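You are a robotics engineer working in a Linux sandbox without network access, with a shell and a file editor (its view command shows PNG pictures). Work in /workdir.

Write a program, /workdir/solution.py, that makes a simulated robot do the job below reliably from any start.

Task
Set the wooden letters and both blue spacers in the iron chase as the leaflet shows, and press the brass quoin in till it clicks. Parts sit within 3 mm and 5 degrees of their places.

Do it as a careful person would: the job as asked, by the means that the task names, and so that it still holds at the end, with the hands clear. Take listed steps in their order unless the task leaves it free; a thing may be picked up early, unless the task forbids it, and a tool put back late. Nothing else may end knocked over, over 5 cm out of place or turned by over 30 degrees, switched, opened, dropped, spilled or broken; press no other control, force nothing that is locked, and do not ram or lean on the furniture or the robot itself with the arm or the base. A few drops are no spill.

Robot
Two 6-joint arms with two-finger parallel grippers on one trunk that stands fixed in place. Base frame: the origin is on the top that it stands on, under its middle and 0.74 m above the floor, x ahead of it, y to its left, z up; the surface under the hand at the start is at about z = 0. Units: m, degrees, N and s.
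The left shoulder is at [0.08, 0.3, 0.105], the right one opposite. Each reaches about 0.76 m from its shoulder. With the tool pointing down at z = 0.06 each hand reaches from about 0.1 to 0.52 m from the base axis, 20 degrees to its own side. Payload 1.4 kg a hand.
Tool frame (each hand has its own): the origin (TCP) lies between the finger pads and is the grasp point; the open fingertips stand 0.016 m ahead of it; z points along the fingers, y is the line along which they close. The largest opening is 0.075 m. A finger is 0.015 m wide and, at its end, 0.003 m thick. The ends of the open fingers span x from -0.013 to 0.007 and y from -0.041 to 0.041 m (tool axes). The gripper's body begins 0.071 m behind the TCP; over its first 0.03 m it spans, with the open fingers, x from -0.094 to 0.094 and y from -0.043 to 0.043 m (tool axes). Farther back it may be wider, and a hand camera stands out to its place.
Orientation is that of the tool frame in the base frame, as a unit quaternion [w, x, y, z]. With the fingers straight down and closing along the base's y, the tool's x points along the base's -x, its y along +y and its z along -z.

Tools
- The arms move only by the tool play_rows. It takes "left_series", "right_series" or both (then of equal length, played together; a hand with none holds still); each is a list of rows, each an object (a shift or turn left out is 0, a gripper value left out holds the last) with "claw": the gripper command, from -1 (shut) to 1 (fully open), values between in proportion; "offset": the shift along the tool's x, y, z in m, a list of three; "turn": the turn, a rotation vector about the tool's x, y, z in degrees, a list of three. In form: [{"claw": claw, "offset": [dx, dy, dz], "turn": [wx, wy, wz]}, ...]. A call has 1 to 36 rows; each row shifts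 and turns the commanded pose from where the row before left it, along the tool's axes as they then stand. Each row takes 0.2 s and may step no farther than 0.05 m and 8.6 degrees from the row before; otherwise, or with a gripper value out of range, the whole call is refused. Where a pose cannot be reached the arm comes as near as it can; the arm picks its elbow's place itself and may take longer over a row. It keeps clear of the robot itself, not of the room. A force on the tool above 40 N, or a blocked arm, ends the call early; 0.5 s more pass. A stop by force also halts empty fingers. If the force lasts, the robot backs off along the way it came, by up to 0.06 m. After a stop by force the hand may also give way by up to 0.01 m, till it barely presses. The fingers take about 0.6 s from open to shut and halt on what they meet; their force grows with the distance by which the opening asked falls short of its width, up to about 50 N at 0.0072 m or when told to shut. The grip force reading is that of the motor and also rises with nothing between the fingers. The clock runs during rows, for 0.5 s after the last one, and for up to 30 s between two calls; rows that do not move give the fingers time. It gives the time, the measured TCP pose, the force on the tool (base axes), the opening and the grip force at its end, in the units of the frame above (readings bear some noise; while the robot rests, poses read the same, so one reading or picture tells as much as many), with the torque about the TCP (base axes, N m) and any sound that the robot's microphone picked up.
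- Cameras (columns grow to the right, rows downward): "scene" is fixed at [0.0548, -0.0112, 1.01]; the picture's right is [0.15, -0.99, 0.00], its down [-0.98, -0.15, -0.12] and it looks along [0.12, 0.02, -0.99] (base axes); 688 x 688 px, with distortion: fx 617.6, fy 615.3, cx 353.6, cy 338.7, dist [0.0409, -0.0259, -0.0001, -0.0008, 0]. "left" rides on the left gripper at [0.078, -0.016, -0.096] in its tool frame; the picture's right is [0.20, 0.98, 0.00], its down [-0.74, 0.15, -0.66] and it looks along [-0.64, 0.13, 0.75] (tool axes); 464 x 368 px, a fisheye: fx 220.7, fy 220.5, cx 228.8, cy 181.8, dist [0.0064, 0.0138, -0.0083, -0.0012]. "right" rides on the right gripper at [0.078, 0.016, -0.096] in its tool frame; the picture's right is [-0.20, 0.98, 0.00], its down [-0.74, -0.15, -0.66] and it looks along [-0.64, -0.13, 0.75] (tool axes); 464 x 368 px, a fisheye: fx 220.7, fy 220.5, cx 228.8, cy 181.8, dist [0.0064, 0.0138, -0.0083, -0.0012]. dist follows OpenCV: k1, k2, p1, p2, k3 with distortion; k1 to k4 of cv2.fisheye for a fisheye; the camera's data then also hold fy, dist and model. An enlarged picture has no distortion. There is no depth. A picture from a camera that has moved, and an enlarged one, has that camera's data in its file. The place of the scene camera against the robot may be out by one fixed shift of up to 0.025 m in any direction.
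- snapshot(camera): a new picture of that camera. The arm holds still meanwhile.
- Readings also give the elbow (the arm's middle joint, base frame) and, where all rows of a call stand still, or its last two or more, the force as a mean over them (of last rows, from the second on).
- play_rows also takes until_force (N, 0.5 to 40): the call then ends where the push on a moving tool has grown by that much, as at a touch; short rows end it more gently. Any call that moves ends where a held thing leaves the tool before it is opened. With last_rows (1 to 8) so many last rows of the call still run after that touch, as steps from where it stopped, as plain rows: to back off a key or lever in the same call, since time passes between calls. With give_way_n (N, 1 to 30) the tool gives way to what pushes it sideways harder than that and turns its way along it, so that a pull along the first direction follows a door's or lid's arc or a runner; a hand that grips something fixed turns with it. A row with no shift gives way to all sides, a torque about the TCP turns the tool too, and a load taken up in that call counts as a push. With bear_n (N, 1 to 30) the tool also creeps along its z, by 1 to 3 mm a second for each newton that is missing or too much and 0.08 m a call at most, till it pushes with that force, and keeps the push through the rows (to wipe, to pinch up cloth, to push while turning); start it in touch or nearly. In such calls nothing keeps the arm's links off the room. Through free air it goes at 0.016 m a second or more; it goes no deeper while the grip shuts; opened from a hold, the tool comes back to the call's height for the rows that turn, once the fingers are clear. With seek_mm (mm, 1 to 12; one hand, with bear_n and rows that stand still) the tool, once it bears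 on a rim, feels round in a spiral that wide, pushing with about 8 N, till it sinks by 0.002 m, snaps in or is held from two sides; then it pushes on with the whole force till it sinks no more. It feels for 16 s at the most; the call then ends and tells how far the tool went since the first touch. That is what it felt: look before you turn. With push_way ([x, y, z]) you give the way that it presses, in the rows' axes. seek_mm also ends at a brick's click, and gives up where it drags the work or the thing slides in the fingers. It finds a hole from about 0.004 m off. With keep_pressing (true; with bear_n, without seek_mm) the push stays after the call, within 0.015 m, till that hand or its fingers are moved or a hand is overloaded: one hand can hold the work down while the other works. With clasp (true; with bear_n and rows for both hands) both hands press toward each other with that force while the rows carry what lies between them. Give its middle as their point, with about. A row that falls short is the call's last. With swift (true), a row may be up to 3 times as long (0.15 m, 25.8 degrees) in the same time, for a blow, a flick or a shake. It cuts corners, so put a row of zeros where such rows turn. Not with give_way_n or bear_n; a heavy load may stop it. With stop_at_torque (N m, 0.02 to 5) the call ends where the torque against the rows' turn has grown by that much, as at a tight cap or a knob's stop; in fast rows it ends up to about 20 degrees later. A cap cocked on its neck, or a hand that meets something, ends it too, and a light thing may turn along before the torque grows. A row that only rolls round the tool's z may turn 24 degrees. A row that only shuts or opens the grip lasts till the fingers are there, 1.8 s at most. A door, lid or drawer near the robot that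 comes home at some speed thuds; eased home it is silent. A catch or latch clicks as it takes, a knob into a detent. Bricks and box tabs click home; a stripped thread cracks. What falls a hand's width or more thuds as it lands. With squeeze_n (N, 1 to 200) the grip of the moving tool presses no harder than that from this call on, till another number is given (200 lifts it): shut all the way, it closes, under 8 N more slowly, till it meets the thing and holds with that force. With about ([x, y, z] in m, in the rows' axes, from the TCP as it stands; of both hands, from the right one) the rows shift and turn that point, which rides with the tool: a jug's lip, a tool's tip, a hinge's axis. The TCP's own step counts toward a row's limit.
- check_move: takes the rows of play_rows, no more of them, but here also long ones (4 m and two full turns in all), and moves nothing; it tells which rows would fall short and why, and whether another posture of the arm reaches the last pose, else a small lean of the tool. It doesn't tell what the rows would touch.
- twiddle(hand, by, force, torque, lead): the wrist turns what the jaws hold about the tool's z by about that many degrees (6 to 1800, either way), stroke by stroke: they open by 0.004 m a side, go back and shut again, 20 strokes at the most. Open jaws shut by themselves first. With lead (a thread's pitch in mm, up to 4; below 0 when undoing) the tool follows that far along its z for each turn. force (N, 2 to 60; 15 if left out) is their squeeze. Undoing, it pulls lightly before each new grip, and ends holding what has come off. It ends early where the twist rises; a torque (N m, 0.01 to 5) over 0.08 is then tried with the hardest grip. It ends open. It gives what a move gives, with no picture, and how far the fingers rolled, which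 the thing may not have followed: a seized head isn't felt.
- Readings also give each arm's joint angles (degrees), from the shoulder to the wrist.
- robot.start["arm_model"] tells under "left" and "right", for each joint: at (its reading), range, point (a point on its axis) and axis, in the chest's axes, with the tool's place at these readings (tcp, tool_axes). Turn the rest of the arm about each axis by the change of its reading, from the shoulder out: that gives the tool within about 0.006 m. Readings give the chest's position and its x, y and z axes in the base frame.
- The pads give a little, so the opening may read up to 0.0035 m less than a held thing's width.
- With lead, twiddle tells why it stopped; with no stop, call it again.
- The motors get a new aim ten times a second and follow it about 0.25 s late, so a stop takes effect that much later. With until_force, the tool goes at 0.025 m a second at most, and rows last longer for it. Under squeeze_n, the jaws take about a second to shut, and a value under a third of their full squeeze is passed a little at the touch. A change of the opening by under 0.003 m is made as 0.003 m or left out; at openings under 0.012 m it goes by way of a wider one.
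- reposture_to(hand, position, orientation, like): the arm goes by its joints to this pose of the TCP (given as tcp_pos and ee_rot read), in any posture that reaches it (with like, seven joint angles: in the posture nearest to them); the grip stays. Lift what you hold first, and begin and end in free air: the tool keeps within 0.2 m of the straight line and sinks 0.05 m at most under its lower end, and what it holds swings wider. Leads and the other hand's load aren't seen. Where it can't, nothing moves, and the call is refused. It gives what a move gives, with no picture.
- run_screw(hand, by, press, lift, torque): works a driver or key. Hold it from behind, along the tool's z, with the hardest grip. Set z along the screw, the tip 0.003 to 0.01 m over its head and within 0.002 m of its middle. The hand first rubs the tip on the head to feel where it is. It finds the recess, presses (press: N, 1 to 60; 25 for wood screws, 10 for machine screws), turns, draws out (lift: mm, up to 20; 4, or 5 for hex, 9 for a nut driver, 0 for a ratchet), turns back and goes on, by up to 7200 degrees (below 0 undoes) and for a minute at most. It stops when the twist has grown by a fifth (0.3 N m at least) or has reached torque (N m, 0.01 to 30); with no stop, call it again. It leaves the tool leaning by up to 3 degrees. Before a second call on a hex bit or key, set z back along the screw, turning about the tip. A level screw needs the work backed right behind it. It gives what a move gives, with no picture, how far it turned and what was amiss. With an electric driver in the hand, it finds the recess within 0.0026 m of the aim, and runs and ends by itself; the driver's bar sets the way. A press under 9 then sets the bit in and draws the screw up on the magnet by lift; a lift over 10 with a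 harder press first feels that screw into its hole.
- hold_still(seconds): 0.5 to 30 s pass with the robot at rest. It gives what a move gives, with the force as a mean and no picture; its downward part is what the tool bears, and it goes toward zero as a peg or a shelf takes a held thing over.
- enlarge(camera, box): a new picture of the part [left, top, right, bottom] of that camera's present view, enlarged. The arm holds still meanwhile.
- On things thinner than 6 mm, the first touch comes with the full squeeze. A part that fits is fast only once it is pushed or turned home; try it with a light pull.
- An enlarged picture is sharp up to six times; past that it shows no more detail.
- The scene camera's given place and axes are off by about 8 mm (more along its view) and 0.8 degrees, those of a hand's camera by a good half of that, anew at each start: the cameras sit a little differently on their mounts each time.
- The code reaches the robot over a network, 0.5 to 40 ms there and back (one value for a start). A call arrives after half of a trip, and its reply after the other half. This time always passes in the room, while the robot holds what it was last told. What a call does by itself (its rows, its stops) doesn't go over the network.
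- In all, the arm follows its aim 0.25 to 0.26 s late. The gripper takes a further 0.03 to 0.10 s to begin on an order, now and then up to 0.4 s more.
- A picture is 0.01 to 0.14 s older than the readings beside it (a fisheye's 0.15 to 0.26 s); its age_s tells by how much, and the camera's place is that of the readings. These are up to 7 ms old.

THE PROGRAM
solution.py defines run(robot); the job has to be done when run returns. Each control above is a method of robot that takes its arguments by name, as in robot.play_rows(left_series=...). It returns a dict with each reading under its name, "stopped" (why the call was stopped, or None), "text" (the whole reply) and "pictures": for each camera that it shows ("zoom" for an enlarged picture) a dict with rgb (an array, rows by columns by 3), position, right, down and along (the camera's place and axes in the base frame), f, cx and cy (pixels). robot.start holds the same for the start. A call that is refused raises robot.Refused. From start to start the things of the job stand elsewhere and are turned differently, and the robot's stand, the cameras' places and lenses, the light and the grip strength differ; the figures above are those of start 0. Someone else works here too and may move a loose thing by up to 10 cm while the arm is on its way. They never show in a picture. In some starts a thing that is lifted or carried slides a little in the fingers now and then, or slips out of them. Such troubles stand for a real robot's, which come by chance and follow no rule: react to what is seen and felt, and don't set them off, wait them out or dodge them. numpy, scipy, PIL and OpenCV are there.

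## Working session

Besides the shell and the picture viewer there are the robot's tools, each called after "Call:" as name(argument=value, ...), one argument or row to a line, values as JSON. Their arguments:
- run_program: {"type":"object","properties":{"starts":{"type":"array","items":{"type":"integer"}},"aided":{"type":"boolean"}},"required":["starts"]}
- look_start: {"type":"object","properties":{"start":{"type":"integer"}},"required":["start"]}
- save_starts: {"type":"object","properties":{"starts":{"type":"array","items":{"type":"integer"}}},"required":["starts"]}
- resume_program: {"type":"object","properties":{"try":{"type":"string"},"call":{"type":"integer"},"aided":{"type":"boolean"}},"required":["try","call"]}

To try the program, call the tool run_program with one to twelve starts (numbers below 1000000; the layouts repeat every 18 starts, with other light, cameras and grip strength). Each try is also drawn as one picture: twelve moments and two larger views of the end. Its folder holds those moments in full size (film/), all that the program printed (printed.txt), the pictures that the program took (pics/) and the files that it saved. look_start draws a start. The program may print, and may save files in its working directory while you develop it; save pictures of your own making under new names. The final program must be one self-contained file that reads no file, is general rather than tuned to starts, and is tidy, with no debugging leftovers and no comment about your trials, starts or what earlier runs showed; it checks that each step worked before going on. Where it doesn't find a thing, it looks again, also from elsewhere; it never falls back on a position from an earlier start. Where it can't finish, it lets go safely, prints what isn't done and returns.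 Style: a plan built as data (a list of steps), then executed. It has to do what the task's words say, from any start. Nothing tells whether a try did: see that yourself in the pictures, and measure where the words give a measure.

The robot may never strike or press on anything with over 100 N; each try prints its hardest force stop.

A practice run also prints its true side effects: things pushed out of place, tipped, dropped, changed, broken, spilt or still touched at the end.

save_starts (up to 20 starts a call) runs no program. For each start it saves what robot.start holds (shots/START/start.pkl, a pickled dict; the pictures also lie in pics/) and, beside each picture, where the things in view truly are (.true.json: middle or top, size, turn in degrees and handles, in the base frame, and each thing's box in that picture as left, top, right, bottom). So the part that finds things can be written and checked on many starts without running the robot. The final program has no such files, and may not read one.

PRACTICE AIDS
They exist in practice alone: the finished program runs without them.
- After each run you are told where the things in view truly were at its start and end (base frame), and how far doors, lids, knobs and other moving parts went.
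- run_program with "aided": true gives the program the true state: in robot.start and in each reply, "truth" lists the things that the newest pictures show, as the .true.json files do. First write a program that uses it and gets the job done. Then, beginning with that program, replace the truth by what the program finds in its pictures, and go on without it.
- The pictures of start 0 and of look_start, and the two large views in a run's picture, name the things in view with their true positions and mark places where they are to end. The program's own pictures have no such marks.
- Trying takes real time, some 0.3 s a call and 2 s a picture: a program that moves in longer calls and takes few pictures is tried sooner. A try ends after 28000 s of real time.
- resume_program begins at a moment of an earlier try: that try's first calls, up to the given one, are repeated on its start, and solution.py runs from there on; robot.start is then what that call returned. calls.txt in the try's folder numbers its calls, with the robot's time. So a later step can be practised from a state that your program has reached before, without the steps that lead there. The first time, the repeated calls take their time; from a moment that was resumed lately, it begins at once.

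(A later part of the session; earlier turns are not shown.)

```bash
cd /workdir && cat src/e_bench.py src/f_plan.py
```

```text
# ------------------------------------------------------------------ the map of the bench

CELL = 2 * MM
GRID = np.mgrid[-0.02:0.68:CELL, -0.54:0.54:CELL].transpose(1, 2, 0)
CLUTTER_HEIGHT = 0.038
ON_TABLE = np.array([2 * MM, 2 * MM, 0, 0, 0, 4 * DEG])    # the doubt about a part that stands on the table


def disc(diameter):
    cells = int(diameter / CELL) | 1
    return cv2.getStructuringElement(cv2.MORPH_ELLIPSE, (cells, cells))


def grown(mask, by):
    return cv2.dilate(mask.astype(np.uint8), disc(2 * by)) > 0


def distance_to(mask):
    return cv2.distanceTransform(np.uint8(~mask), cv2.DIST_L2, 5) * CELL


def look_up(chart, points):
    i, j = np.clip(np.round((points[:, :2] - GRID[0, 0]) / CELL), 0, np.subtract(chart.shape, 1)).astype(int).T
    return chart[i, j]


class TopView:
    """A picture drawn anew as seen from straight above, with what is not bare table in it."""

    def __init__(self, view, camera):
        self.view, self.camera = view, camera
        points = apply(inv(camera), np.c_[GRID.reshape(-1, 2), np.full(GRID[..., 0].size, BODY / 2)])
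        uv = view.project(points).reshape(GRID.shape)
        self.seen = view.covers(points).reshape(GRID.shape[:2])
        middle = self.seen & (np.abs(GRID - (0.25, 0)) < (0.2, 0.25)).all(2)
        cues, rgb = sample(view.cues, uv), sample(view.rgb, uv) + np.float32(1)
        self.cues = cues - np.median(cues[middle], 0)
        self.bright = rgb.max(2) / np.median(rgb.max(2)[middle])
        self.warm = self.seen & ((self.cues[..., WARM] > 0.14) | (self.cues[..., RED] > 0.12))
        self.blue = self.seen & (self.cues[..., WARM] < -0.6)
        self.lines = self.seen * cv2.morphologyEx(self.bright, cv2.MORPH_BLACKHAT, disc(10 * MM))
        self.cluttered = (self.lines > 0.15) | self.warm | self.seen & ((self.cues[..., WARM] < -0.11) | (self.bright < 0.62))

    def outline(self, corners):
        """The cells that a convex thing covers."""
        eye, mask = self.camera[:3, 3], np.zeros(self.seen.shape, np.uint8)
        points = eye + (corners - eye) * (BODY / 2 - eye[2]) / (corners - eye)[:, 2:]
        cells = np.round((points[:, :2] - GRID[0, 0]) / CELL)[:, ::-1].astype(np.int32)
        return cv2.fillConvexPoly(mask, cv2.convexHull(cells), 1) > 0

    def blobs(self, explained):
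        """Patches in the colours of the parts, nearest first, each with the kinds it may be."""
        found = []
        for mask, kinds in (self.blue, ["spacer"]), (self.warm, ["quoin", *GLYPHS]):
            mask = cv2.morphologyEx((mask & ~explained).astype(np.uint8), cv2.MORPH_CLOSE, disc(10 * MM))
            count, labels = cv2.connectedComponents(cv2.morphologyEx(mask, cv2.MORPH_OPEN, disc(6 * MM)))
            found += [(labels == i, kinds) for i in range(1, count)]
        found = [blob for blob in found if 140e-6 < blob[0].sum() * CELL ** 2 < 5000e-6]
        return sorted(found, key=lambda blob: GRID[blob[0]][:, 0].mean())

    def chases(self):
        """Patches that are long and dark with light table round them, fitted as the chase, best first."""
        dark = np.float32(np.clip(2.5 * (0.95 - self.bright), 0, 1) * self.seen)
        offsets = np.mgrid[-0.15:0.151:CELL, -0.15:0.151:CELL].transpose(1, 2, 0)
        yaws, scores, found = np.arange(-180, 0, 5) * DEG, [], []
        for yaw in yaws:
            beyond = (np.abs(offsets @ flat(0, 0, yaw)[:2, :2]) - CHASE_HALF).max(2)
            inside, ring = beyond < 0, (beyond > 2 * MM) & (beyond < 20 * MM)
            scores.append(cv2.filter2D(dark, -1, inside / inside.sum() - ring / ring.sum()).ravel())
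        score, yaw, cells = np.max(scores, 0), yaws[np.argmax(scores, 0)], GRID.reshape(-1, 2)
        for _ in range(8):
            best = score.argmax()
            guess = Part("chase", flat(*cells[best], yaw[best]))
            found.append(fit_part(self.view, self.camera, guess, [6 * MM, 6 * MM, 0, 0, 0, 3 * DEG]))
            score[norm(cells - cells[best], axis=1) < 0.08] = -1
        return sorted(found, key=lambda chase: -chase.match)


def identify(view, camera, cells, kinds):
    """The parts that a patch of table may be."""
    centre = cells.mean(0)
    radius = np.clip(np.ptp(cells, axis=0).max() / 2 - 16 * MM, 4.5 * MM, 30 * MM)
    tried = sorted((sweep(view, camera, kind, np.eye(4), centre, radius) for kind in kinds), key=lambda t: -t[0])
    return [fit_part(view, camera, part, ON_TABLE) for _, part in tried[:3] if part]


class Bench:
    """What stands where. The map's frame is the base frame as the scene camera sees it."""

    def __init__(self, robot):
        self.robot = robot
        self.lift = 0.0         # how much higher the scene camera is than it says
        self.chase = None
        self.row = []           # the parts that have been set in the chase
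        self.loose = []
        self.top = self.to_clutter = self.to_leaflet = None

    @property
    def surveyed(self):
        return self.to_leaflet is not None

    @property
    def things(self):
        return [self.chase, *self.row, *self.loose]

    def zoom(self, points):
        """An enlarged scene picture round the points, and its camera."""
        view, camera = self.top.view, self.top.camera
        uv = view.project(apply(inv(camera), points))
        half = int(max(np.ptp(uv, axis=0).max() / 2 + 8, view.size.min() / 12 + 1))
        u, v = np.clip((uv.min(0) + uv.max(0)) / 2, half, view.size - half).astype(int).tolist()
        view = View(self.robot.enlarge(camera="scene", box=[u - half, v - half, u + half, v + half])["pictures"]["zoom"])
        return view, raised(view.given, self.lift)

    def overview(self):
        view = View(self.robot.snapshot(camera="scene")["pictures"]["scene"])
        self.top = TopView(view, raised(view.given, self.lift))

    def find_chase(self):
        """Its known size also tells how high the scene camera is. Its front rail bears a label."""
        self.overview()
        for guess in self.top.chases()[:3]:
            view, camera = self.zoom(apply(guess.pose, np.c_[rectangle(0.15, 0.04), np.zeros(4)]))
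            chase = fit_part(view, camera, guess, [4 * MM, 4 * MM, 15 * MM, 0, 0, 2 * DEG])
            if chase.match > 0.55:
                break
        else:
            raise Trouble("the chase was not found")
        label = np.mgrid[-0.015:0.015:0.5 * MM, 0.022:0.027:0.5 * MM, RIM:1].reshape(3, -1).T
        back, front = (sample(view.cues, view.project(apply(inv(camera) @ chase.pose, label * (1, side, 1))))[:, LIGHT]
                       for side in (1, -1))
        self.lift -= chase.pose[2, 3]
        self.chase = Part("chase", flat(*chase.pose[:2, 3], yaw_of(chase.pose) + np.pi * (back.std() > 2 * front.std())))
        self.top = None

    def lacks(self, kind):
        return sum(part.kind == kind for part in self.things) < ROW.count(kind)

    def survey(self):
        """Looks the table over. Parts round which nothing has changed are taken to be where they were."""
        before = self.top
        self.overview()
        top = self.top
        changed = top.seen
        if before:
            changed = np.abs(cv2.GaussianBlur(top.cues - before.cues, (0, 0), 1)[..., RED:]).max(2) > 0.08
        self.loose = [part for part in self.loose if not (changed & top.outline(part.corners)).any()]
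        self.check_row()
        blobs, zooms, found = top.blobs(self.explained(top, 2 * MM)), [], []
        for mask, kinds in sorted(blobs, key=lambda blob: not (blob[0] & changed).any()):
            if kinds := list(filter(self.lacks, kinds)):
                points = np.c_[GRID[mask].mean(0) + rectangle(0.035, 0.035), np.zeros(4)]
                close = [(view, camera) for view, camera in zooms if view.covers(apply(inv(camera), points)).all()]
                zooms += [] if close else [self.zoom(points)]
                found += identify(*(close or zooms)[-1], GRID[mask], kinds)
                self.enter(found, 0.85)
        self.enter(found, 0.5)
        self.map_clutter()

    def enter(self, found, least):
        """Takes in the parts that match at least so well, best first, where no other one is."""
        for part in sorted(found, key=lambda part: -part.match):
            apart = all(norm(part.middle - other.middle) > 12 * MM for other in self.things[1:])
            if part.match > least and apart and self.lacks(part.kind):
                self.loose.append(part)

    def check_row(self):
        """Measures the row anew. It ends before the first part that is not in its place."""
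        if self.row:
            view, camera = self.zoom(np.vstack([part.corners for part in self.row]))
            for index, part in enumerate(self.row):
                others = sum((t.shape for t in (self.chase, *self.row) if t is not part), NOTHING)
                self.row[index] = fit_part(view, camera, part, ON_TABLE, others.solids)
            count = next((index for index, part in enumerate(self.row) if part.match < 0.4
                          or abs((inv(self.chase.pose) @ part.pose)[1, 3]) > 1.5 * MM), len(self.row))
            self.loose += [part for part in self.row[count:] if part.match > 0.5]
            del self.row[count:]

    def along(self, T):
        """Where along the chase a pose lies."""
        return (inv(self.chase.pose) @ T)[0, 3]

    def row_end(self):
        return self.along(self.row[-1].pose) + WIDTHS[self.row[-1].kind] / 2 if self.row else -WELL_HALF[0]

    def seat(self, x, turn=0.0):
        return self.chase.pose @ flat(x, 0, turn, FLOOR)

    def map_clutter(self):
        """Notes how far each cell is from things that are no part of the job, and from the leaflets."""
        top = self.top
        rest = ~self.explained(top, 10 * MM) & ~grown(top.outline(self.chase.shape.edges.at), 12 * MM)
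        self.to_clutter = distance_to(top.cluttered & rest)
        ink = (top.lines > 0.08) & rest & (np.abs(GRID[..., 0] - self.chase.pose[0, 3] - 0.26) < 0.12)
        _, labels, boxes, _ = cv2.connectedComponentsWithStats(np.uint8(grown(ink, 6 * MM)))
        leaflets = np.zeros(rest.shape, np.uint8)
        for label in 1 + np.flatnonzero(boxes[1:, 2:4].max(1) * CELL > 0.11):
            cv2.fillConvexPoly(leaflets, cv2.convexHull(cv2.findNonZero(np.uint8(ink & (labels == label)))), 1)
        self.to_leaflet = distance_to(np.cumsum(leaflets, 0) > 0)

    def leeway(self, points):
        """How far the points stay from clutter, and from the leaflets, which lean back by 30 degrees."""
        clutter = np.maximum(look_up(self.to_clutter, points) - 2 * MM, points[:, 2] - CLUTTER_HEIGHT)
        leaflet = look_up(self.to_leaflet, points - np.outer(points[:, 2], (0.58, 0, 0)))
        return clutter.min(), leaflet.min()

    def explained(self, top, margin):
        mask = np.zeros(top.seen.shape, bool)
        for part in self.things[1:]:
            mask |= top.outline(part.corners)
        return grown(mask, margin)


# ------------------------------------------------------------------ choosing grips

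DOWN = pose(turn=np.diag([-1.0, 1.0, -1.0]))
PAD = np.array([-3 * MM, 0, TIP - 8.5 * MM])        # this point of the fingers meets the middle of a part's top
TIP_CORNERS = np.array([[x, 0, TIP] for x in FINGER_CUTS[0, :2]])
ROBOT_SOLIDS = (box((-0.045, -0.045, 0), (0.045, 0.045, 0.05)).solids
                + box((-0.03, -0.03, 0), (0.03, 0.03, 1), (LIGHT, 0), 1).solids)


def finger_points():
    cuts = [[np.interp(-z, -FINGER_CUTS[:, 4], column) for column in FINGER_CUTS.T]
            for z in TIP - np.r_[0:40:3, 55, 70] * MM]
    return np.array([(x, y, z) for x0, x1, y0, y1, z in cuts for y in (y0, y1)
                     for x in np.linspace(x0, x1, 2 + int((x1 - x0) / (4 * MM)))])


FINGER_POINTS = finger_points()
BODY_POINTS = np.array([(x, y, z) for x0, x1, half, z in [(-0.094, 0.01, 0.05, -0.071), (0.01, 0.094, 0.03, -0.08),
                                                          (-0.115, 0.04, 0.04, -0.17), (-0.05, 0.05, 0.05, -0.27)]
                        for x in np.linspace(x0, x1, 5) for y in (-half, 0, half)])


def gripper_points(opening):
    finger = FINGER_POINTS + (0, opening / 2, 0)
    return np.vstack([finger, finger * (1, -1, 1), BODY_POINTS])


def distance(points, solids):
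    return min(((points @ solid[:, :3].T - solid[:, 3]).max(1).min() for solid in solids), default=1.0)


def short_of(value, wanted):
    """A cost that is 0 where there is as much as wanted, and 1 where there is nothing."""
    return max(1 - value / wanted, 0) ** 2


@dataclass
class Grip:
    tool: np.ndarray        # the tool's pose in the part's frame
    width: float            # of the part between the fingers
    opening: float
    cost: float


def top_grips(part, axes):
    """Grips from above that close along one of these axes of the part, plainest first."""
    grips, corners = [], part.corners
    top = min(corners[:, 2].max(), (part.pose[2, 3] + BODY) if part.pose[2, 2] > 0.9 else 1)
    for axis, sign, lean, shift, shallow, spare in product(
            axes, (1, -1), (0, 12, -12, 24, -24), (0, 4, -4), (0, 3), (6, 3)):
        across = sign * part.pose[:3, axis]
        if abs(across[2]) < 0.3:
            tool = flat(*part.middle[:2], np.arctan2(-across[0], across[1]), top) @ pose((shift * MM, 0, 0)) @ DOWN
            tool = tool @ pose(turn=(0, lean * DEG, 0)) @ pose(-PAD)
            depth = top - apply(tool, TIP_CORNERS)[:, 2].min()
            tool = raised(tool, depth - (8.5 - shallow) * MM)
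            width = np.ptp(corners @ across)
            cost = (lean / 16) ** 2 + abs(shift) * 0.2 + shallow * 0.6 + (6 - spare) * 0.2
            grips.append(Grip(inv(part.pose) @ tool, width, width + 2 * spare * MM, cost))
    return sorted(grips, key=lambda grip: grip.cost)


@dataclass
class Move:
    """One arm takes a part with a grip and sets it down at the goal."""
    cost: float
    arm: Arm = None
    part: Part = None
    grip: Grip = None
    goal: np.ndarray = None
    seats: bool = False     # whether the goal is the part's seat in the chase


class Planner:
    def __init__(self, bench, arms):
        self.bench, self.arms = bench, arms
        self.failed = []        # (arm, tool pose) of grips that came to nothing

    def clear_of_robot(self, arm, points):
        """How far the hand's points stay from the robot's bases and post, and how far the arm does."""
        points = apply(inv(nudge(arm.errors[:6])), points)
        shoulder, reach = arm.points[0, :2], points[:, :2].mean(0) - arm.points[0, :2]
        past_post = norm(shoulder + reach * np.clip(-shoulder @ reach / (reach @ reach), 0, 1)) - 0.05
        return distance(points, ROBOT_SOLIDS + [solid for other in self.arms for solid in other.base_solids]), past_post

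    def strain(self, arm, tool, opening, part):
        """What it costs to have the hand there: infinite where it can't be, small where it has room."""
        q, reached = arm.solve(tool)
        if not reached:
            return np.inf
        points = apply(tool, gripper_points(opening))
        near = [t for t in self.bench.things[1:] if t is not part and norm(t.pose[:3, 3] - tool[:3, 3]) < 0.1]
        solids = [solid_moved(s, t.pose) for t in (self.bench.chase, *near) for s in SHAPES[t.kind].solids]
        room = min(distance(points, solids), points[:, 2].min())
        (clutter, leaflet), (own, past_post) = self.bench.leeway(points), self.clear_of_robot(arm, points)
        if min(room, leaflet, own, past_post) < 0.3 * MM:
            return np.inf
        reach = norm(tool[:2, 3] - arm.points[0, :2])
        tried = sum(a is arm and norm(gap(T, tool) * [1, 1, 1, 0.05, 0.05, 0.05]) < 0.02 for a, T in self.failed)
        return (4 * short_of(room, 4 * MM) + 3 * short_of(clutter, 10 * MM) + 8 * short_of(leaflet, 0.025)
                + 6 * short_of(own, 0.025) + 8 * short_of(past_post, 0.045)
                + 3 * short_of(min(q - arm.low), 6 * DEG) + 3 * short_of(min(arm.high - q), 6 * DEG)
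                + 8 * short_of(reach - 0.12, 0.1) + 3 * short_of(0.6 - reach, 0.2) + 1.5 * tried)

    def route(self, arm, q):
        """Joints to pass on the way to q. The arm folds in at either end as far as it must to stay clear."""
        shape = np.vstack([gripper_points(arm.opening)[::3], BODY_POINTS] + ([arm.held.corners] if arm.held else []))

        def room(q):
            points = apply(arm.tool_at(q), shape)
            return np.r_[self.bench.leeway(points)[1], self.clear_of_robot(arm, points), points[:, 2].min() - 0.015]

        wanted, options = np.minimum(0.9 * np.minimum(room(arm.links), room(q)), 0.03), []
        for folds in product((0, 0.5, 1), repeat=2):
            stops = [end + fold * (READY - end) * [0, 1, 1, 1, 1, 0] for end, fold in zip((arm.links, q), folds) if fold]
            path = [arm.links, *stops, q]
            least = np.min([room(q) for a, b in zip(path, path[1:]) for q in np.linspace(a, b, 14)], 0)
            options.append((np.maximum(wanted - least, 0) @ (3, 1, 1, 1) + 1e-4 * sum(folds), stops))
            if not options[-1][0]:
                break
        return min(options, key=lambda option: option[0])[1]

    def best_move(self, part, grips, goals, worst=np.inf):
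        """The cheapest move to one of the goals, given as (cost, pose) with the cheapest first."""
        best = Move(worst)
        for grip, arm in product(grips, self.arms):
            if not goals or grip.cost + goals[0][0] >= best.cost:
                break
            cost = grip.cost + self.strain(arm, part.pose @ grip.tool, grip.opening, part)
            for extra, goal in goals:
                if cost + extra >= best.cost:
                    break
                total = cost + extra + self.strain(arm, goal @ grip.tool, grip.opening, part)
                if total < best.cost:
                    best = Move(total, arm, part, grip, goal)
        return best

    def seats(self):
        """The poses in which the next part may go into the chase, a little short of the row."""
        kind = ROW[len(self.bench.row)]
        x = self.bench.row_end() + WIDTHS[kind] / 2 + 5 * MM
        return [self.bench.seat(x, turn) for turn in ([0] if kind in ONE_WAY else [0, np.pi])]

    def spots(self, part, count=14):
        """Free places on the table, as (cost, x, y): roomy, near the part and well apart."""
        bench = self.bench
        taken = bench.top.outline(bench.chase.shape.edges.at) | ~bench.top.seen
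        for other in bench.loose:
            taken |= bench.top.outline(other.corners) & (other is not part)
        room = np.min([bench.to_clutter, bench.to_leaflet - 0.02, distance_to(taken)], 0)
        reach = np.max([norm(GRID - arm.points[0, :2], axis=2) for arm in self.arms], 0)
        cost = (3 * np.maximum(1 - room / 0.06, 0) + 2 * norm(GRID - part.middle[:2], axis=2)
                + 10 * np.maximum(reach - 0.42, 0))
        cost[(room < 0.03) | (GRID[..., 0] < 0.08) | (GRID[..., 0] > 0.42)] = np.inf
        spots = []
        while len(spots) < count and np.isfinite(cost.min()):
            xy = GRID.reshape(-1, 2)[cost.argmin()]
            spots.append((cost.min(), *xy))
            cost[norm(GRID - xy, axis=2) < 0.04] = np.inf
        return spots

    def stopovers(self, part, seats):
        """Poses on the table from which a plain grip takes the part to its seat, as (cost, pose)."""
        plain = top_grips(Part(part.kind, np.eye(4)), [1])[:2]
        ways = [(min(self.strain(arm, raised(seat, 3 * MM) @ grip.tool, grip.opening, part) for seat in seats),
                 arm, grip) for arm, grip in product(self.arms, plain)]
        found = []
        for (extra, x, y), yaw in product(self.spots(part), np.arange(0, 360, 30) * DEG):
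            T = flat(x, y, yaw)
            cost = min((cost + self.strain(arm, T @ grip.tool, grip.opening, part)
                        for cost, arm, grip in ways if cost < np.inf), default=np.inf)
            if cost < np.inf:
                found.append((extra + 2 * cost, T))
        return sorted(found, key=lambda goal: goal[0])

    def next_move(self):
        """Straight into the chase if an arm can do that well, or else to a stopover on the table."""
        kind, seats = ROW[len(self.bench.row)], self.seats()
        parts = [part for part in self.bench.loose if part.kind == kind]
        goals = [(0, raised(seat, 3 * MM)) for seat in seats]
        plain = 4 if kind == "quoin" else None      # in its tight place the fingers must not stand out
        direct = min((self.best_move(part, top_grips(part, [1])[:plain], goals) for part in parts),
                     key=lambda move: move.cost)
        best = Move(direct.cost - 2)
        for part in parts if direct.cost > 2 else []:
            move = self.best_move(part, top_grips(part, [0, 1]), self.stopovers(part, seats), best.cost)
            best = move if move.arm else best
        if not (best.arm or direct.arm):
            raise Trouble(f"no grip was found on the {kind}")
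        return best if best.arm else replace(direct, goal=raised(direct.goal, -3 * MM), seats=True)

    def best_press(self, part):
        """The arm and the pose in which the shut fingertips stand on the middle of the part."""
        top, tip = apply(part.pose, (0, 0, BODY)), pose(-TIP_CORNERS.mean(0))
        tools = [pose(top, (0, 0, yaw)) @ DOWN @ tip for yaw in np.arange(0, 360, 30) * DEG]
        return min(product(self.arms, tools), key=lambda way: self.strain(way[0], raised(way[1], 8 * MM), 0, part)
                   + 4 * norm(top[:2] - way[0].points[0, :2]))
```

```bash
cd /workdir && cat src/g_job.py dev/z_debug.py dev/lib.py dev/sum.sh
```

```text
# ------------------------------------------------------------------ the job

CRUISE = 0.073          # height of the TCP on the way
SLOW = 0.012            # metres a row, near things
HOVER = RIM - FLOOR + 3 * MM
HARDEST_PRESS = 34      # newtons
ASIDE = READY + [20 * DEG, 0, 0, 0, 0, 0]


def squared(part):
    """A part in the tool frame, as the shut fingers centre it and turn it flat to their pads."""
    axis = max(part.pose[:3, :3].T, key=lambda axis: abs(axis[1]))
    turn = Rotation.align_vectors([(0, np.sign(axis[1]), 0)], [axis])[0].as_rotvec()
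    middle = apply(part.pose, (0, 0, BODY / 2))
    return Part(part.kind, pose(middle * (1, 0, 1), turn) @ pose(-middle) @ part.pose)


class Compositor:
    def __init__(self, robot):
        self.robot = robot
        self.arms = [Arm(robot, side) for side in ("left", "right")]
        self.bench = Bench(robot)
        self.planner = Planner(self.bench, self.arms)
        self.locked = False

    # getting about

    def rise(self, arm):
        if arm.aim is None:
            arm.take_aim()
        if arm.tool[2, 3] < CRUISE - 5 * MM:
            arm.go(raised(arm.tool, CRUISE - arm.tool[2, 3]), 0.02)

    def head_for(self, arm, q):
        """Goes up, and on to where the way to the joints q is straight and free."""
        self.rise(arm)
        if arm.parked:
            arm.glide(ASIDE)
        for stop in self.planner.route(arm, q) if self.bench.surveyed else []:
            arm.glide(stop)

    def travel(self, arm, goal):
        """Goes over everything on the table to above the goal."""
        above = raised(goal, max(CRUISE - goal[2, 3], 0))
        self.head_for(arm, arm.solve(above)[0])
        arm.go(above)

    def park(self, arm):
        if not arm.parked:
            folded = np.r_[min(arm.links[0], ASIDE[0]), READY[1:]]
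            self.head_for(arm, folded)
            arm.glide(folded)
            arm.glide(PARKED)

    def settle(self, arm, goal, measure, slack, tries=3):
        """Brings the hand to a goal that is measured anew after each move. The slack is along the tool's axes."""
        for _ in range(tries):
            arm.go(goal(), SLOW)
            measure()
            if (np.abs(gap(np.eye(4), inv(goal()) @ arm.tool)) < slack).all():
                break

    # looking

    def see(self, arm, part):
        """Measures the hand and a part that stands on the bench against each other."""
        view = arm.look(self.bench.things)
        solids = [solid_moved(solid, arm.tool) for solid in arm.own_solids()]
        solids += [solid for t in self.bench.things if t is not part for solid in t.shape.solids]
        seen = fit_part(view, arm.camera, part, ON_TABLE, solids)
        if seen.match < 0.4:
            self.bench.loose.remove(part)
            raise Trouble(f"the {part.kind} is not where it was")
        part.pose = seen.pose

    def see_held(self, arm):
        """Measures where the hand is, and whether the part has slid in its fingers. Gives the part's pose."""
        view, held = arm.look(self.bench.things), arm.held
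        if arm.opening < 5 * MM:
            raise Trouble(f"the {held.kind} has slipped out of the fingers")
        solids = [solid_moved(solid, np.eye(4), 0.5 * MM) for solid in gripper_shape(arm.opening).solids]
        solids += [solid_moved(solid, inv(arm.tool)) for t in self.bench.things for solid in t.shape.solids]
        doubt = np.array([MM, 0, MM, 0, 1.5 * DEG, 0])
        seen = fit_part(view, arm.mount, held, doubt, solids)
        if seen.match < 0.6 or norm(seen.corners - held.corners, axis=1).max() > 2 * MM:
            view = View(self.robot.enlarge(camera=arm.side, box=[160, 110, 300, 250])["pictures"]["zoom"])
            seen = max((fit_part(view, arm.mount, held, doubt * k, solids) for k in (1, 3, 8)), key=lambda p: p.match)
            if seen.match < 0.4:
                raise Trouble(f"the {held.kind} has shifted in the fingers")
            arm.held = seen
        return arm.tool @ arm.held.pose

    # handling parts

    def take(self, move):
        arm, part, grip = move.arm, move.part, move.grip
        arm.open(grip.opening)
        self.travel(arm, part.pose @ grip.tool)
        self.see(arm, part)
        spare = (grip.opening - grip.width) / 2
        for height, slack in (16 * MM, [3 * MM, spare / 2, 5 * MM]), (0, [2 * MM, spare / 2, 1.7 * MM]):
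            self.settle(arm, lambda: raised(part.pose @ grip.tool, height), partial(self.see, arm, part),
                        np.r_[slack, [3 * DEG] * 3])
        arm.open(0)
        self.bench.loose.remove(part)
        if not -4.5 * MM < arm.opening - grip.width < 2 * MM:
            arm.open(grip.opening)
            raise Trouble(f"the fingers did not close on the {part.kind}")
        arm.held = squared(Part(part.kind, inv(arm.tool) @ part.pose))
        self.rise(arm)
        self.see_held(arm)

    def carry(self, arm, goal, slack=np.inf):
        """Brings the held part to a pose in free air."""
        self.settle(arm, lambda: goal @ inv(arm.held.pose), partial(self.see_held, arm), slack, 4)

    def lower(self, arm, goal):
        """Brings the held part towards a pose where it may touch things. Gives the pose it has come to."""
        arm.go(goal @ inv(arm.held.pose), SLOW / 2, touching=True)
        return self.see_held(arm)

    def shove(self, arm, goal):
        """Pushes the held part along the chase, and the row before it, till it stands at the goal."""
        way = -self.bench.chase.pose[:3, 0]
        at = self.lower(arm, pose(way * 1.5 * MM) @ goal)
        for _ in range(4):
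            if self.bench.along(at) < self.bench.along(goal) + 0.7 * MM:
                break
            arm.push(way * 2.5 * MM)
            at = self.see_held(arm)

    def release(self, arm, opening):
        arm.go(arm.tool, touching=True)
        arm.held = None
        arm.open(opening)
        self.rise(arm)

    def put_down(self, arm, goal, opening):
        self.travel(arm, goal @ inv(arm.held.pose))
        self.see_held(arm)
        self.carry(arm, raised(goal, 6 * MM))
        self.lower(arm, raised(goal, -MM))
        self.release(arm, opening)

    def set_in(self, arm, seat, opening):
        """Lowers the held part into the chase and packs it against the row. A part that
        has no room to spare packs the row first, and goes down along its neighbour."""
        bench, kind = self.bench, arm.held.kind
        axis, across = bench.chase.pose[:3, :2].T
        packed = pose(axis * (PLACES[len(bench.row)] - bench.along(seat))) @ seat
        tight = bench.along(seat) + WIDTHS[kind] / 2 > WELL_HALF[0] - 3 * MM
        self.travel(arm, seat @ inv(arm.held.pose))
        self.see_held(arm)
        self.carry(arm, raised(seat, HOVER + 14 * MM), np.r_[2.5 * MM, 3 * MM, 5 * MM, [4 * DEG] * 3])
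        for offset in np.array([0, 0, 1.2, -1.2, 2.4, -2.4]) * MM:
            aside = pose(across * offset)
            self.carry(arm, aside @ raised(seat, HOVER), np.r_[2.5 * MM, 0.8 * MM, 2 * MM, [1.5 * DEG] * 3])
            if tight:
                self.shove(arm, aside @ raised(packed, HOVER))
            if self.lower(arm, aside @ (pose(-axis * MM) @ packed if tight else seat))[2, 3] < RIM - 3 * MM:
                break
        else:
            raise Trouble(f"the {kind} did not go into the chase")
        if not tight:
            self.shove(arm, raised(packed, 0.7 * MM))
        x = bench.along(arm.tool @ arm.held.pose)
        self.release(arm, opening)
        bench.row.append(Part(kind, pose(axis * (x - bench.along(seat))) @ seat))

    # the steps of the plan

    def calibrate(self):
        """Each camera is fitted to its fingers, against another background if need be."""
        for arm in self.arms:
            for swing in 0, -20, -40, -70:
                if not arm.calibrated:
                    if swing:
                        arm.glide(READY + [swing * DEG, 0, 0, 0, 0, 0])
                    arm.calibrate()

    def find_hand(self, arm):
        """Learns where the hand truly is, from three looks at the chase and the parts."""
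        side, (x, y) = np.sign(arm.points[0, 1]), self.bench.chase.pose[:2, 3]
        arm.forget()
        for dx, dy, yaw in (-0.02, 0.05, -70), (-0.07, 0.02, 0), (0.04, 0.1, -110):
            self.travel(arm, flat(x + dx, np.clip(side * y + dy, 0, 0.2) * side, side * yaw * DEG, 0.1) @ DOWN)
            arm.look(self.bench.things)

    def fill(self):
        """Brings the next part of the row one move nearer to its place."""
        kind = ROW[len(self.bench.row)]
        if not any(part.kind == kind for part in self.bench.loose):
            raise Trouble(f"the {kind} was not found")
        move = self.planner.next_move()
        tool = move.part.pose @ move.grip.tool
        try:
            self.take(move)
            (self.set_in if move.seats else self.put_down)(move.arm, move.goal, move.grip.opening)
        except Trouble:
            self.planner.failed.append((move.arm, tool))
            raise

    def lock(self):
        """Presses on the quoin with the shut fingertips, ever harder, till it clicks."""
        arm, tool = self.planner.best_press(self.bench.row[-1])
        arm.open(0)
        self.travel(arm, tool)
        arm.look(self.bench.things)
        for height in 14 * MM, 5 * MM:
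            self.settle(arm, lambda: raised(tool, height), partial(arm.look, self.bench.things),
                        np.r_[1.2 * MM, 1.2 * MM, 2 * MM, [2 * DEG] * 3])
        reply = arm.go(raised(tool, -2 * MM), SLOW / 2, touching=True)
        for _ in range(20):
            self.locked = any(sound in reply.get("heard", "") for sound in ("snap", "click"))
            if self.locked or norm(reply[arm.side + "_contact_force"]) > HARDEST_PRESS:
                break
            reply = arm.push(-3 * MM * UP)
        arm.go(raised(tool, 5 * MM), SLOW, touching=True)
        if not self.locked:
            raise Trouble("the quoin did not click")

    def stand_back(self):
        """Sets down what is still held, takes the hands away and looks the bench over."""
        for arm in self.arms:
            if arm.held:
                arm.open(0)
                if arm.opening > 5 * MM:
                    part = Part(arm.held.kind, arm.tool @ arm.held.pose)
                    _, x, y = self.planner.spots(part)[0]
                    goal = flat(x, y, yaw_of(part.pose))
                    self.travel(arm, goal @ inv(arm.held.pose))
                    arm.go(goal @ inv(arm.held.pose), SLOW, touching=True)
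                    self.release(arm, arm.opening + 12 * MM)
                arm.held = None
            self.park(arm)
        if self.bench.chase:
            self.bench.survey()


@dataclass
class Step:
    name: str
    act: callable
    done: callable
    tries: int


def make_plan(job):
    bench = job.bench
    return [Step("fit the hand cameras", job.calibrate, lambda: all(arm.calibrated for arm in job.arms), 2),
            Step("find the chase", bench.find_chase, lambda: bench.chase, 3),
            *(Step(f"find the {arm.side} hand", partial(job.find_hand, arm), lambda arm=arm: arm.trust >= 2, 6)
              for arm in job.arms),
            *(Step(f"set the {kind} in place {place}", job.fill, lambda place=place: len(bench.row) >= place, 12)
              for place, kind in enumerate(ROW, 1)),
            Step("press the quoin in", job.lock, lambda: job.locked, 3)]


def run(robot):
    """Always works on the first step that is not done, and looks the bench over after each."""
    job = Compositor(robot)
    plan = make_plan(job)
    while (to_do := [step for step in plan if not step.done()]) and to_do[0].tries and not job.locked:
        to_do[0].tries -= 1
        for act in to_do[0].act, job.stand_back:
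            try:
                act()
            except (Trouble, robot.Refused) as trouble:
                print(f"{to_do[0].name}: {trouble}")
    print("Not done: " + ", ".join(step.name for step in to_do) if to_do else "Done.")


# ---- development hooks
import time, pickle, traceback
np.set_printoptions(precision=2,suppress=True,linewidth=200)
U6=np.r_[[1000]*3,[1/DEG]*3];DBG=dict(n=0,pic=0,t=0,last=None,truth=None,job=None,shift=np.zeros(3))
REC=dict(glides=[],looks=[],zooms=[],held=[],calls=[])
def _kind(name): return 'spacer' if 'spacer' in name else 'quoin' if 'quoin' in name else name[7].upper() if 'letter' in name else None
def say(*a): print(f"[{DBG['n']:3d} {DBG['t']:5.1f} p{DBG['pic']}]",*a,file=LOG,flush=True)
LOG=open("dbg.txt","w")
class Spy:
    def __init__(s,r): s._r=r;s.start=r.start;s.Refused=r.Refused
    def __getattr__(s,name):
        def call(**k):
            try:r=getattr(s._r,name)(**k)
            except s.Refused as e:
                say('REFUSED',name,e);raise
            DBG['n']+=1;DBG['t']=r.get('time_s',DBG['t']);DBG['last']=r
            if name in('snapshot','enlarge'):
                DBG['pic']+=1
                if 'truth' in r:DBG['truth']=r['truth']
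            else:REC['calls'].append((DBG['n'],name,{a:b for a,b in r.items() if a not in('pictures','text','truth')}))
            odd=[l for l in r['text'].split('\n') if not l.startswith(('time_s','left_','right_','chest','left joints','right joints'))]
            if name not in('snapshot','enlarge') and (odd or r['stopped']):say('NOTE',name,r['stopped'],odd,)
            return r
        return call
def wrapm(cls,name,after=None,before=None):
    old=getattr(cls,name)
    def new(s,*a,**k):
        b=before(s,*a,**k) if before else None
        r=old(s,*a,**k)
        if after:after(s,r,b,*a,**k)
        return r
    setattr(cls,name,new)
def _truths():
    t=DBG['truth'];t=t['things'] if isinstance(t,dict) else t
    return [x for x in t or [] if _kind(x['name'])]
def _true(p):
    c=[x for x in _truths() if _kind(x['name'])==p.kind]
    if not c:return ''
    x=min(c,key=lambda x:norm(p.middle-DBG['shift']-x['centre']))
    return f"TRUE err {(p.middle-DBG['shift']-x['centre'])*1000} yaw {wrap(2*(yaw_of(p.pose)-x['yaw']*DEG))/2/DEG:.1f} tilt {x['tilt']}"
def _meta(v):return {k:x for k,x in v.picture.items() if k!='rgb'}
def _pl(ps):return [(p.kind,p.pose.copy()) for p in ps]
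def _loc(s,r,b,view,things,*a,**k):
    say('  locate',s.side[0],round(r,2),gap(b[0],s.tool)*U6)
    REC['looks'].append(dict(n=DBG['n'],pic=DBG['pic'],meta=_meta(view),side=s.side,mount=s.mount,tool=s.tool,tool0=b[0],errors0=b[1],cov0=b[2],links=s.links,opening=s.opening,held=s.held and _pl([s.held])[0],things=_pl(things),truth=_truths(),match=r,shift=DBG['shift']))
wrapm(Arm,'locate',_loc,lambda s,*a,**k:(s.tool,s.errors,s.cov))
wrapm(Arm,'glide',lambda s,r,b,q,*a,**k:REC['glides'].append(dict(n=DBG['n'],side=s.side,q=q,links0=b[0],motors0=b[1],aim0=b[2],aim=s.aim,motors=s.motors,F=r[s.side+'_contact_force'],M=r[s.side+'_moment'],pace=a,read=s.read)),lambda s,*a,**k:(s.links,s.motors,s.aim))
wrapm(Arm,'go',lambda s,r,b,g,*a,**k:say('  go',s.side[0],g[:3,3]*1000,'miss',gap(g,s.tool)*U6,'F',r[s.side+'_contact_force']))
wrapm(Arm,'open',lambda s,r,b,w:say('  open',round(w*1000,1),s.opening*1000,DBG['last'][s.side+'_grip_force']))
def _held(s,r,b,arm,*a,**k):
    r=arm.tool@arm.held.pose;T=inv(s.bench.chase.pose)@r;say('  held',arm.held.kind,round(arm.held.match,2),'slid',gap(b,arm.held.pose)*U6,'in chase',T[:3,3]*1000,rotvec(T@flat(0,0,-np.pi*round(yaw_of(T)/np.pi)))/DEG,_true(Part(arm.held.kind,r)))
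wrapm(Compositor,'see_held',_held,lambda s,arm,*a,**k:arm.held.pose)
wrapm(Compositor,'see',lambda s,r,b,arm,p,*a,**k:say('  see',p.kind,gap(b,p.pose)*U6),lambda s,arm,p,*a,**k:p.pose)
def _move(s,m,b):
    i=len(s.bench.row);say('PLAN',i,m.part.kind,'direct' if m.seats else 'stopover',m.arm.side,'cost',round(m.cost,2),round(m.grip.cost,2),'w',round(m.grip.width*1000),'from',m.part.pose[:3,3]*1000,round(yaw_of(m.part.pose)/DEG),'to',m.goal[:3,3]*1000,round(yaw_of(m.goal)/DEG),'t',round(time.time()-b,1))
wrapm(Planner,'next_move',_move,lambda s:time.time())
wrapm(Planner,'route',lambda s,r,b,*a:r and say('  via',len(r)))
wrapm(Arm,'push',lambda s,r,b,d:say('  push',s.side[0],d*1000,'F',r[s.side+'_contact_force']))
wrapm(Bench,'zoom',lambda s,r,b,*a:REC['zooms'].append(dict(n=DBG['n'],pic=DBG['pic'],meta=_meta(r[0]),camera=r[1],things=_pl(s.things) if s.chase else [],truth=_truths())))
wrapm(Bench,'overview',lambda s,r,b,*a:(DBG.update(all=_truths()),REC['zooms'].append(dict(n=DBG['n'],pic=DBG['pic'],meta=_meta(s.top.view),camera=s.top.camera,things=_pl(s.things) if s.chase else [],truth=_truths(),overview=True))))
def _survey(s,r,b,*a,**k):
    say('SURVEY loose',[(p.kind,round(float(p.match),2)) for p in s.loose]);say('  row',[(p.kind,round(float(p.match),2),*((inv(s.chase.pose)@p.pose)[:2,3]*1000-[-108.9+1000*(sum(WIDTHS[k] for k in ROW[:i])+WIDTHS[p.kind]/2),0]).round(1).tolist()) for i,p in enumerate(s.row)])
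    T=DBG.get('all')
    if T and not DBG['shift'].any():
        d=[p.middle-x['centre'] for p in s.loose for x in T if _kind(x['name'])==p.kind and norm(p.middle-x['centre'])<0.05 and norm(p.middle-s.chase.pose[:3,3])<0.2]
        DBG['shift']=np.r_[np.median(d,0)[:2],0];say('shift',DBG['shift']*1000,'chase',s.chase.pose[:3,3]*1000,yaw_of(s.chase.pose)/DEG)
    if T:
        odd=[(x['name'],x['centre'],x['yaw'],x['tilt']) for x in T if x['tilt'] or not any(p.kind==_kind(x['name']) and norm(p.middle-DBG['shift']-x['centre'])<0.008 for p in s.things[1:])]
        if odd:say('  UNSEEN',odd)
wrapm(Bench,'survey',_survey)
_Trouble_init=Trouble.__init__
def _ti(s,*a): _Trouble_init(s,*a);say('TROUBLE',*a)
Trouble.__init__=_ti
_run=run
def run(robot):
    t=time.time()
    try:_run(Spy(robot))
    except Exception:print(traceback.format_exc());say(traceback.format_exc())
    say('END',round(time.time()-t),round(time.process_time()))
    pickle.dump(REC,open('rec.pkl','wb'))
import glob,pickle,time,sys
for f in sorted(glob.glob('/workdir/src/[a-y]_*.py')): exec(compile(open(f).read(),f,'exec'))
np.set_printoptions(precision=2,suppress=True,linewidth=170)
def draw(view,edges,T,match=None,scale=2,im=None):
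    if im is None: im=cv2.resize(view.rgb,None,fx=scale,fy=scale,interpolation=cv2.INTER_CUBIC)
    if len(edges)==0: return im
    uv=(view.project(apply(T,edges.at))+0.5)*scale-0.5
    for i,p in enumerate(uv):
        col=(0,255,255) if match is None else (0,255,0) if match[i]>0.5 else (255,0,255)
        if np.abs(p).max()<1e4: cv2.circle(im,(int(p[0]*8),int(p[1]*8)),8,col,-1,cv2.LINE_AA,3)
    return im
def sheet(ims,cols,name='pics/a.png',size=None):
    if size: ims=[cv2.resize(i,size,interpolation=cv2.INTER_AREA) for i in ims]
    ims=list(ims)+[ims[0]*0]*(-len(ims)%cols)
    cv2.imwrite(name,np.vstack([np.hstack(ims[i:i+cols]) for i in range(0,len(ims),cols)])[...,::-1])
def kind_of(name): return 'spacer' if 'spacer' in name else 'quoin' if 'quoin' in name else name[7].upper() if 'letter' in name else None
def rpose(r,h):
    q=r[h+'_ee_rot']; return pose(r[h+'_tcp_pos'],Rotation.from_quat([*q[1:],q[0]]).as_matrix())
def plot(x,y,title='',xr=None,yr=None,c=None,size=(250,200),hl=()):
    im=np.full((size[1],size[0],3),255,np.uint8);x=np.asarray(x);y=np.asarray(y)
    xr=xr or (x.min(),x.max());yr=yr or (y.min(),y.max())
    P=lambda a,b:(int((a-xr[0])/(xr[1]-xr[0]+1e-9)*(size[0]-1)),int((yr[1]-b)/(yr[1]-yr[0]+1e-9)*(size[1]-1)))
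    cv2.line(im,P(0,yr[0]),P(0,yr[1]),(180,)*3);cv2.line(im,P(xr[0],0),P(xr[1],0),(180,)*3)
    for h in hl:cv2.line(im,P(xr[0],h),P(xr[1],h),(255,170,170))
    for i,(a,b) in enumerate(zip(x,y)):
        t=0 if c is None else (c[i]-min(c))/(np.ptp(c)+1e-9);cv2.circle(im,P(a,b),2,(int(255*t),60,int(255*(1-t))),-1)
    cv2.putText(im,title,(3,12),0,0.4,(0,0,0));cv2.rectangle(im,(0,0),size,(0,0,0));return im
def load(run):
    rec=pickle.load(open(f'/workdir/runs/{run}/rec.pkl','rb'))
    rec['files']=[None]+[f for f in sorted(glob.glob(f'/workdir/runs/{run}/pics/*.png')) if '/000_' not in f]
    return rec
def view_of(rec,e): return View(dict(e['meta'],rgb=cv2.imread(rec['files'][e['pic']])[...,::-1]))
def overlay(rec,pic,scale=3,crop=True):
    e=[l for l in rec['looks'] if l['pic']==pic][0];v=view_of(rec,e);cam=e['tool']@e['mount']
    sh=sum((Part(*t).shape for t in e['things']),NOTHING)+gripper_shape(e['opening']).moved(e['tool'])
    if e['held']:sh+=Part(e['held'][0],e['tool']@e['held'][1]).shape
    im=draw(v,sh.edges[in_sight(v,sh.edges,cam,sh.solids)],inv(cam),scale=scale)
    im=im[70*scale:250*scale,130*scale:330*scale].copy() if crop else im
    cv2.putText(im,str(pic),(5,20),0,0.7,(255,255,0),2);return im
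#!/bin/bash
# dev/sum.sh 019
for d in /workdir/runs/$1_start*; do echo "== $d"; grep -hE "TROUBLE|NOTE|REFUSED|UNSEEN|END|Error|stopover|roll|aside" $d/dbg.txt | cut -c1-${2:-220}; grep -h "  row" $d/dbg.txt | tail -1 | cut -c1-400; tail -1 $d/printed.txt | cut -c1-200; done
```

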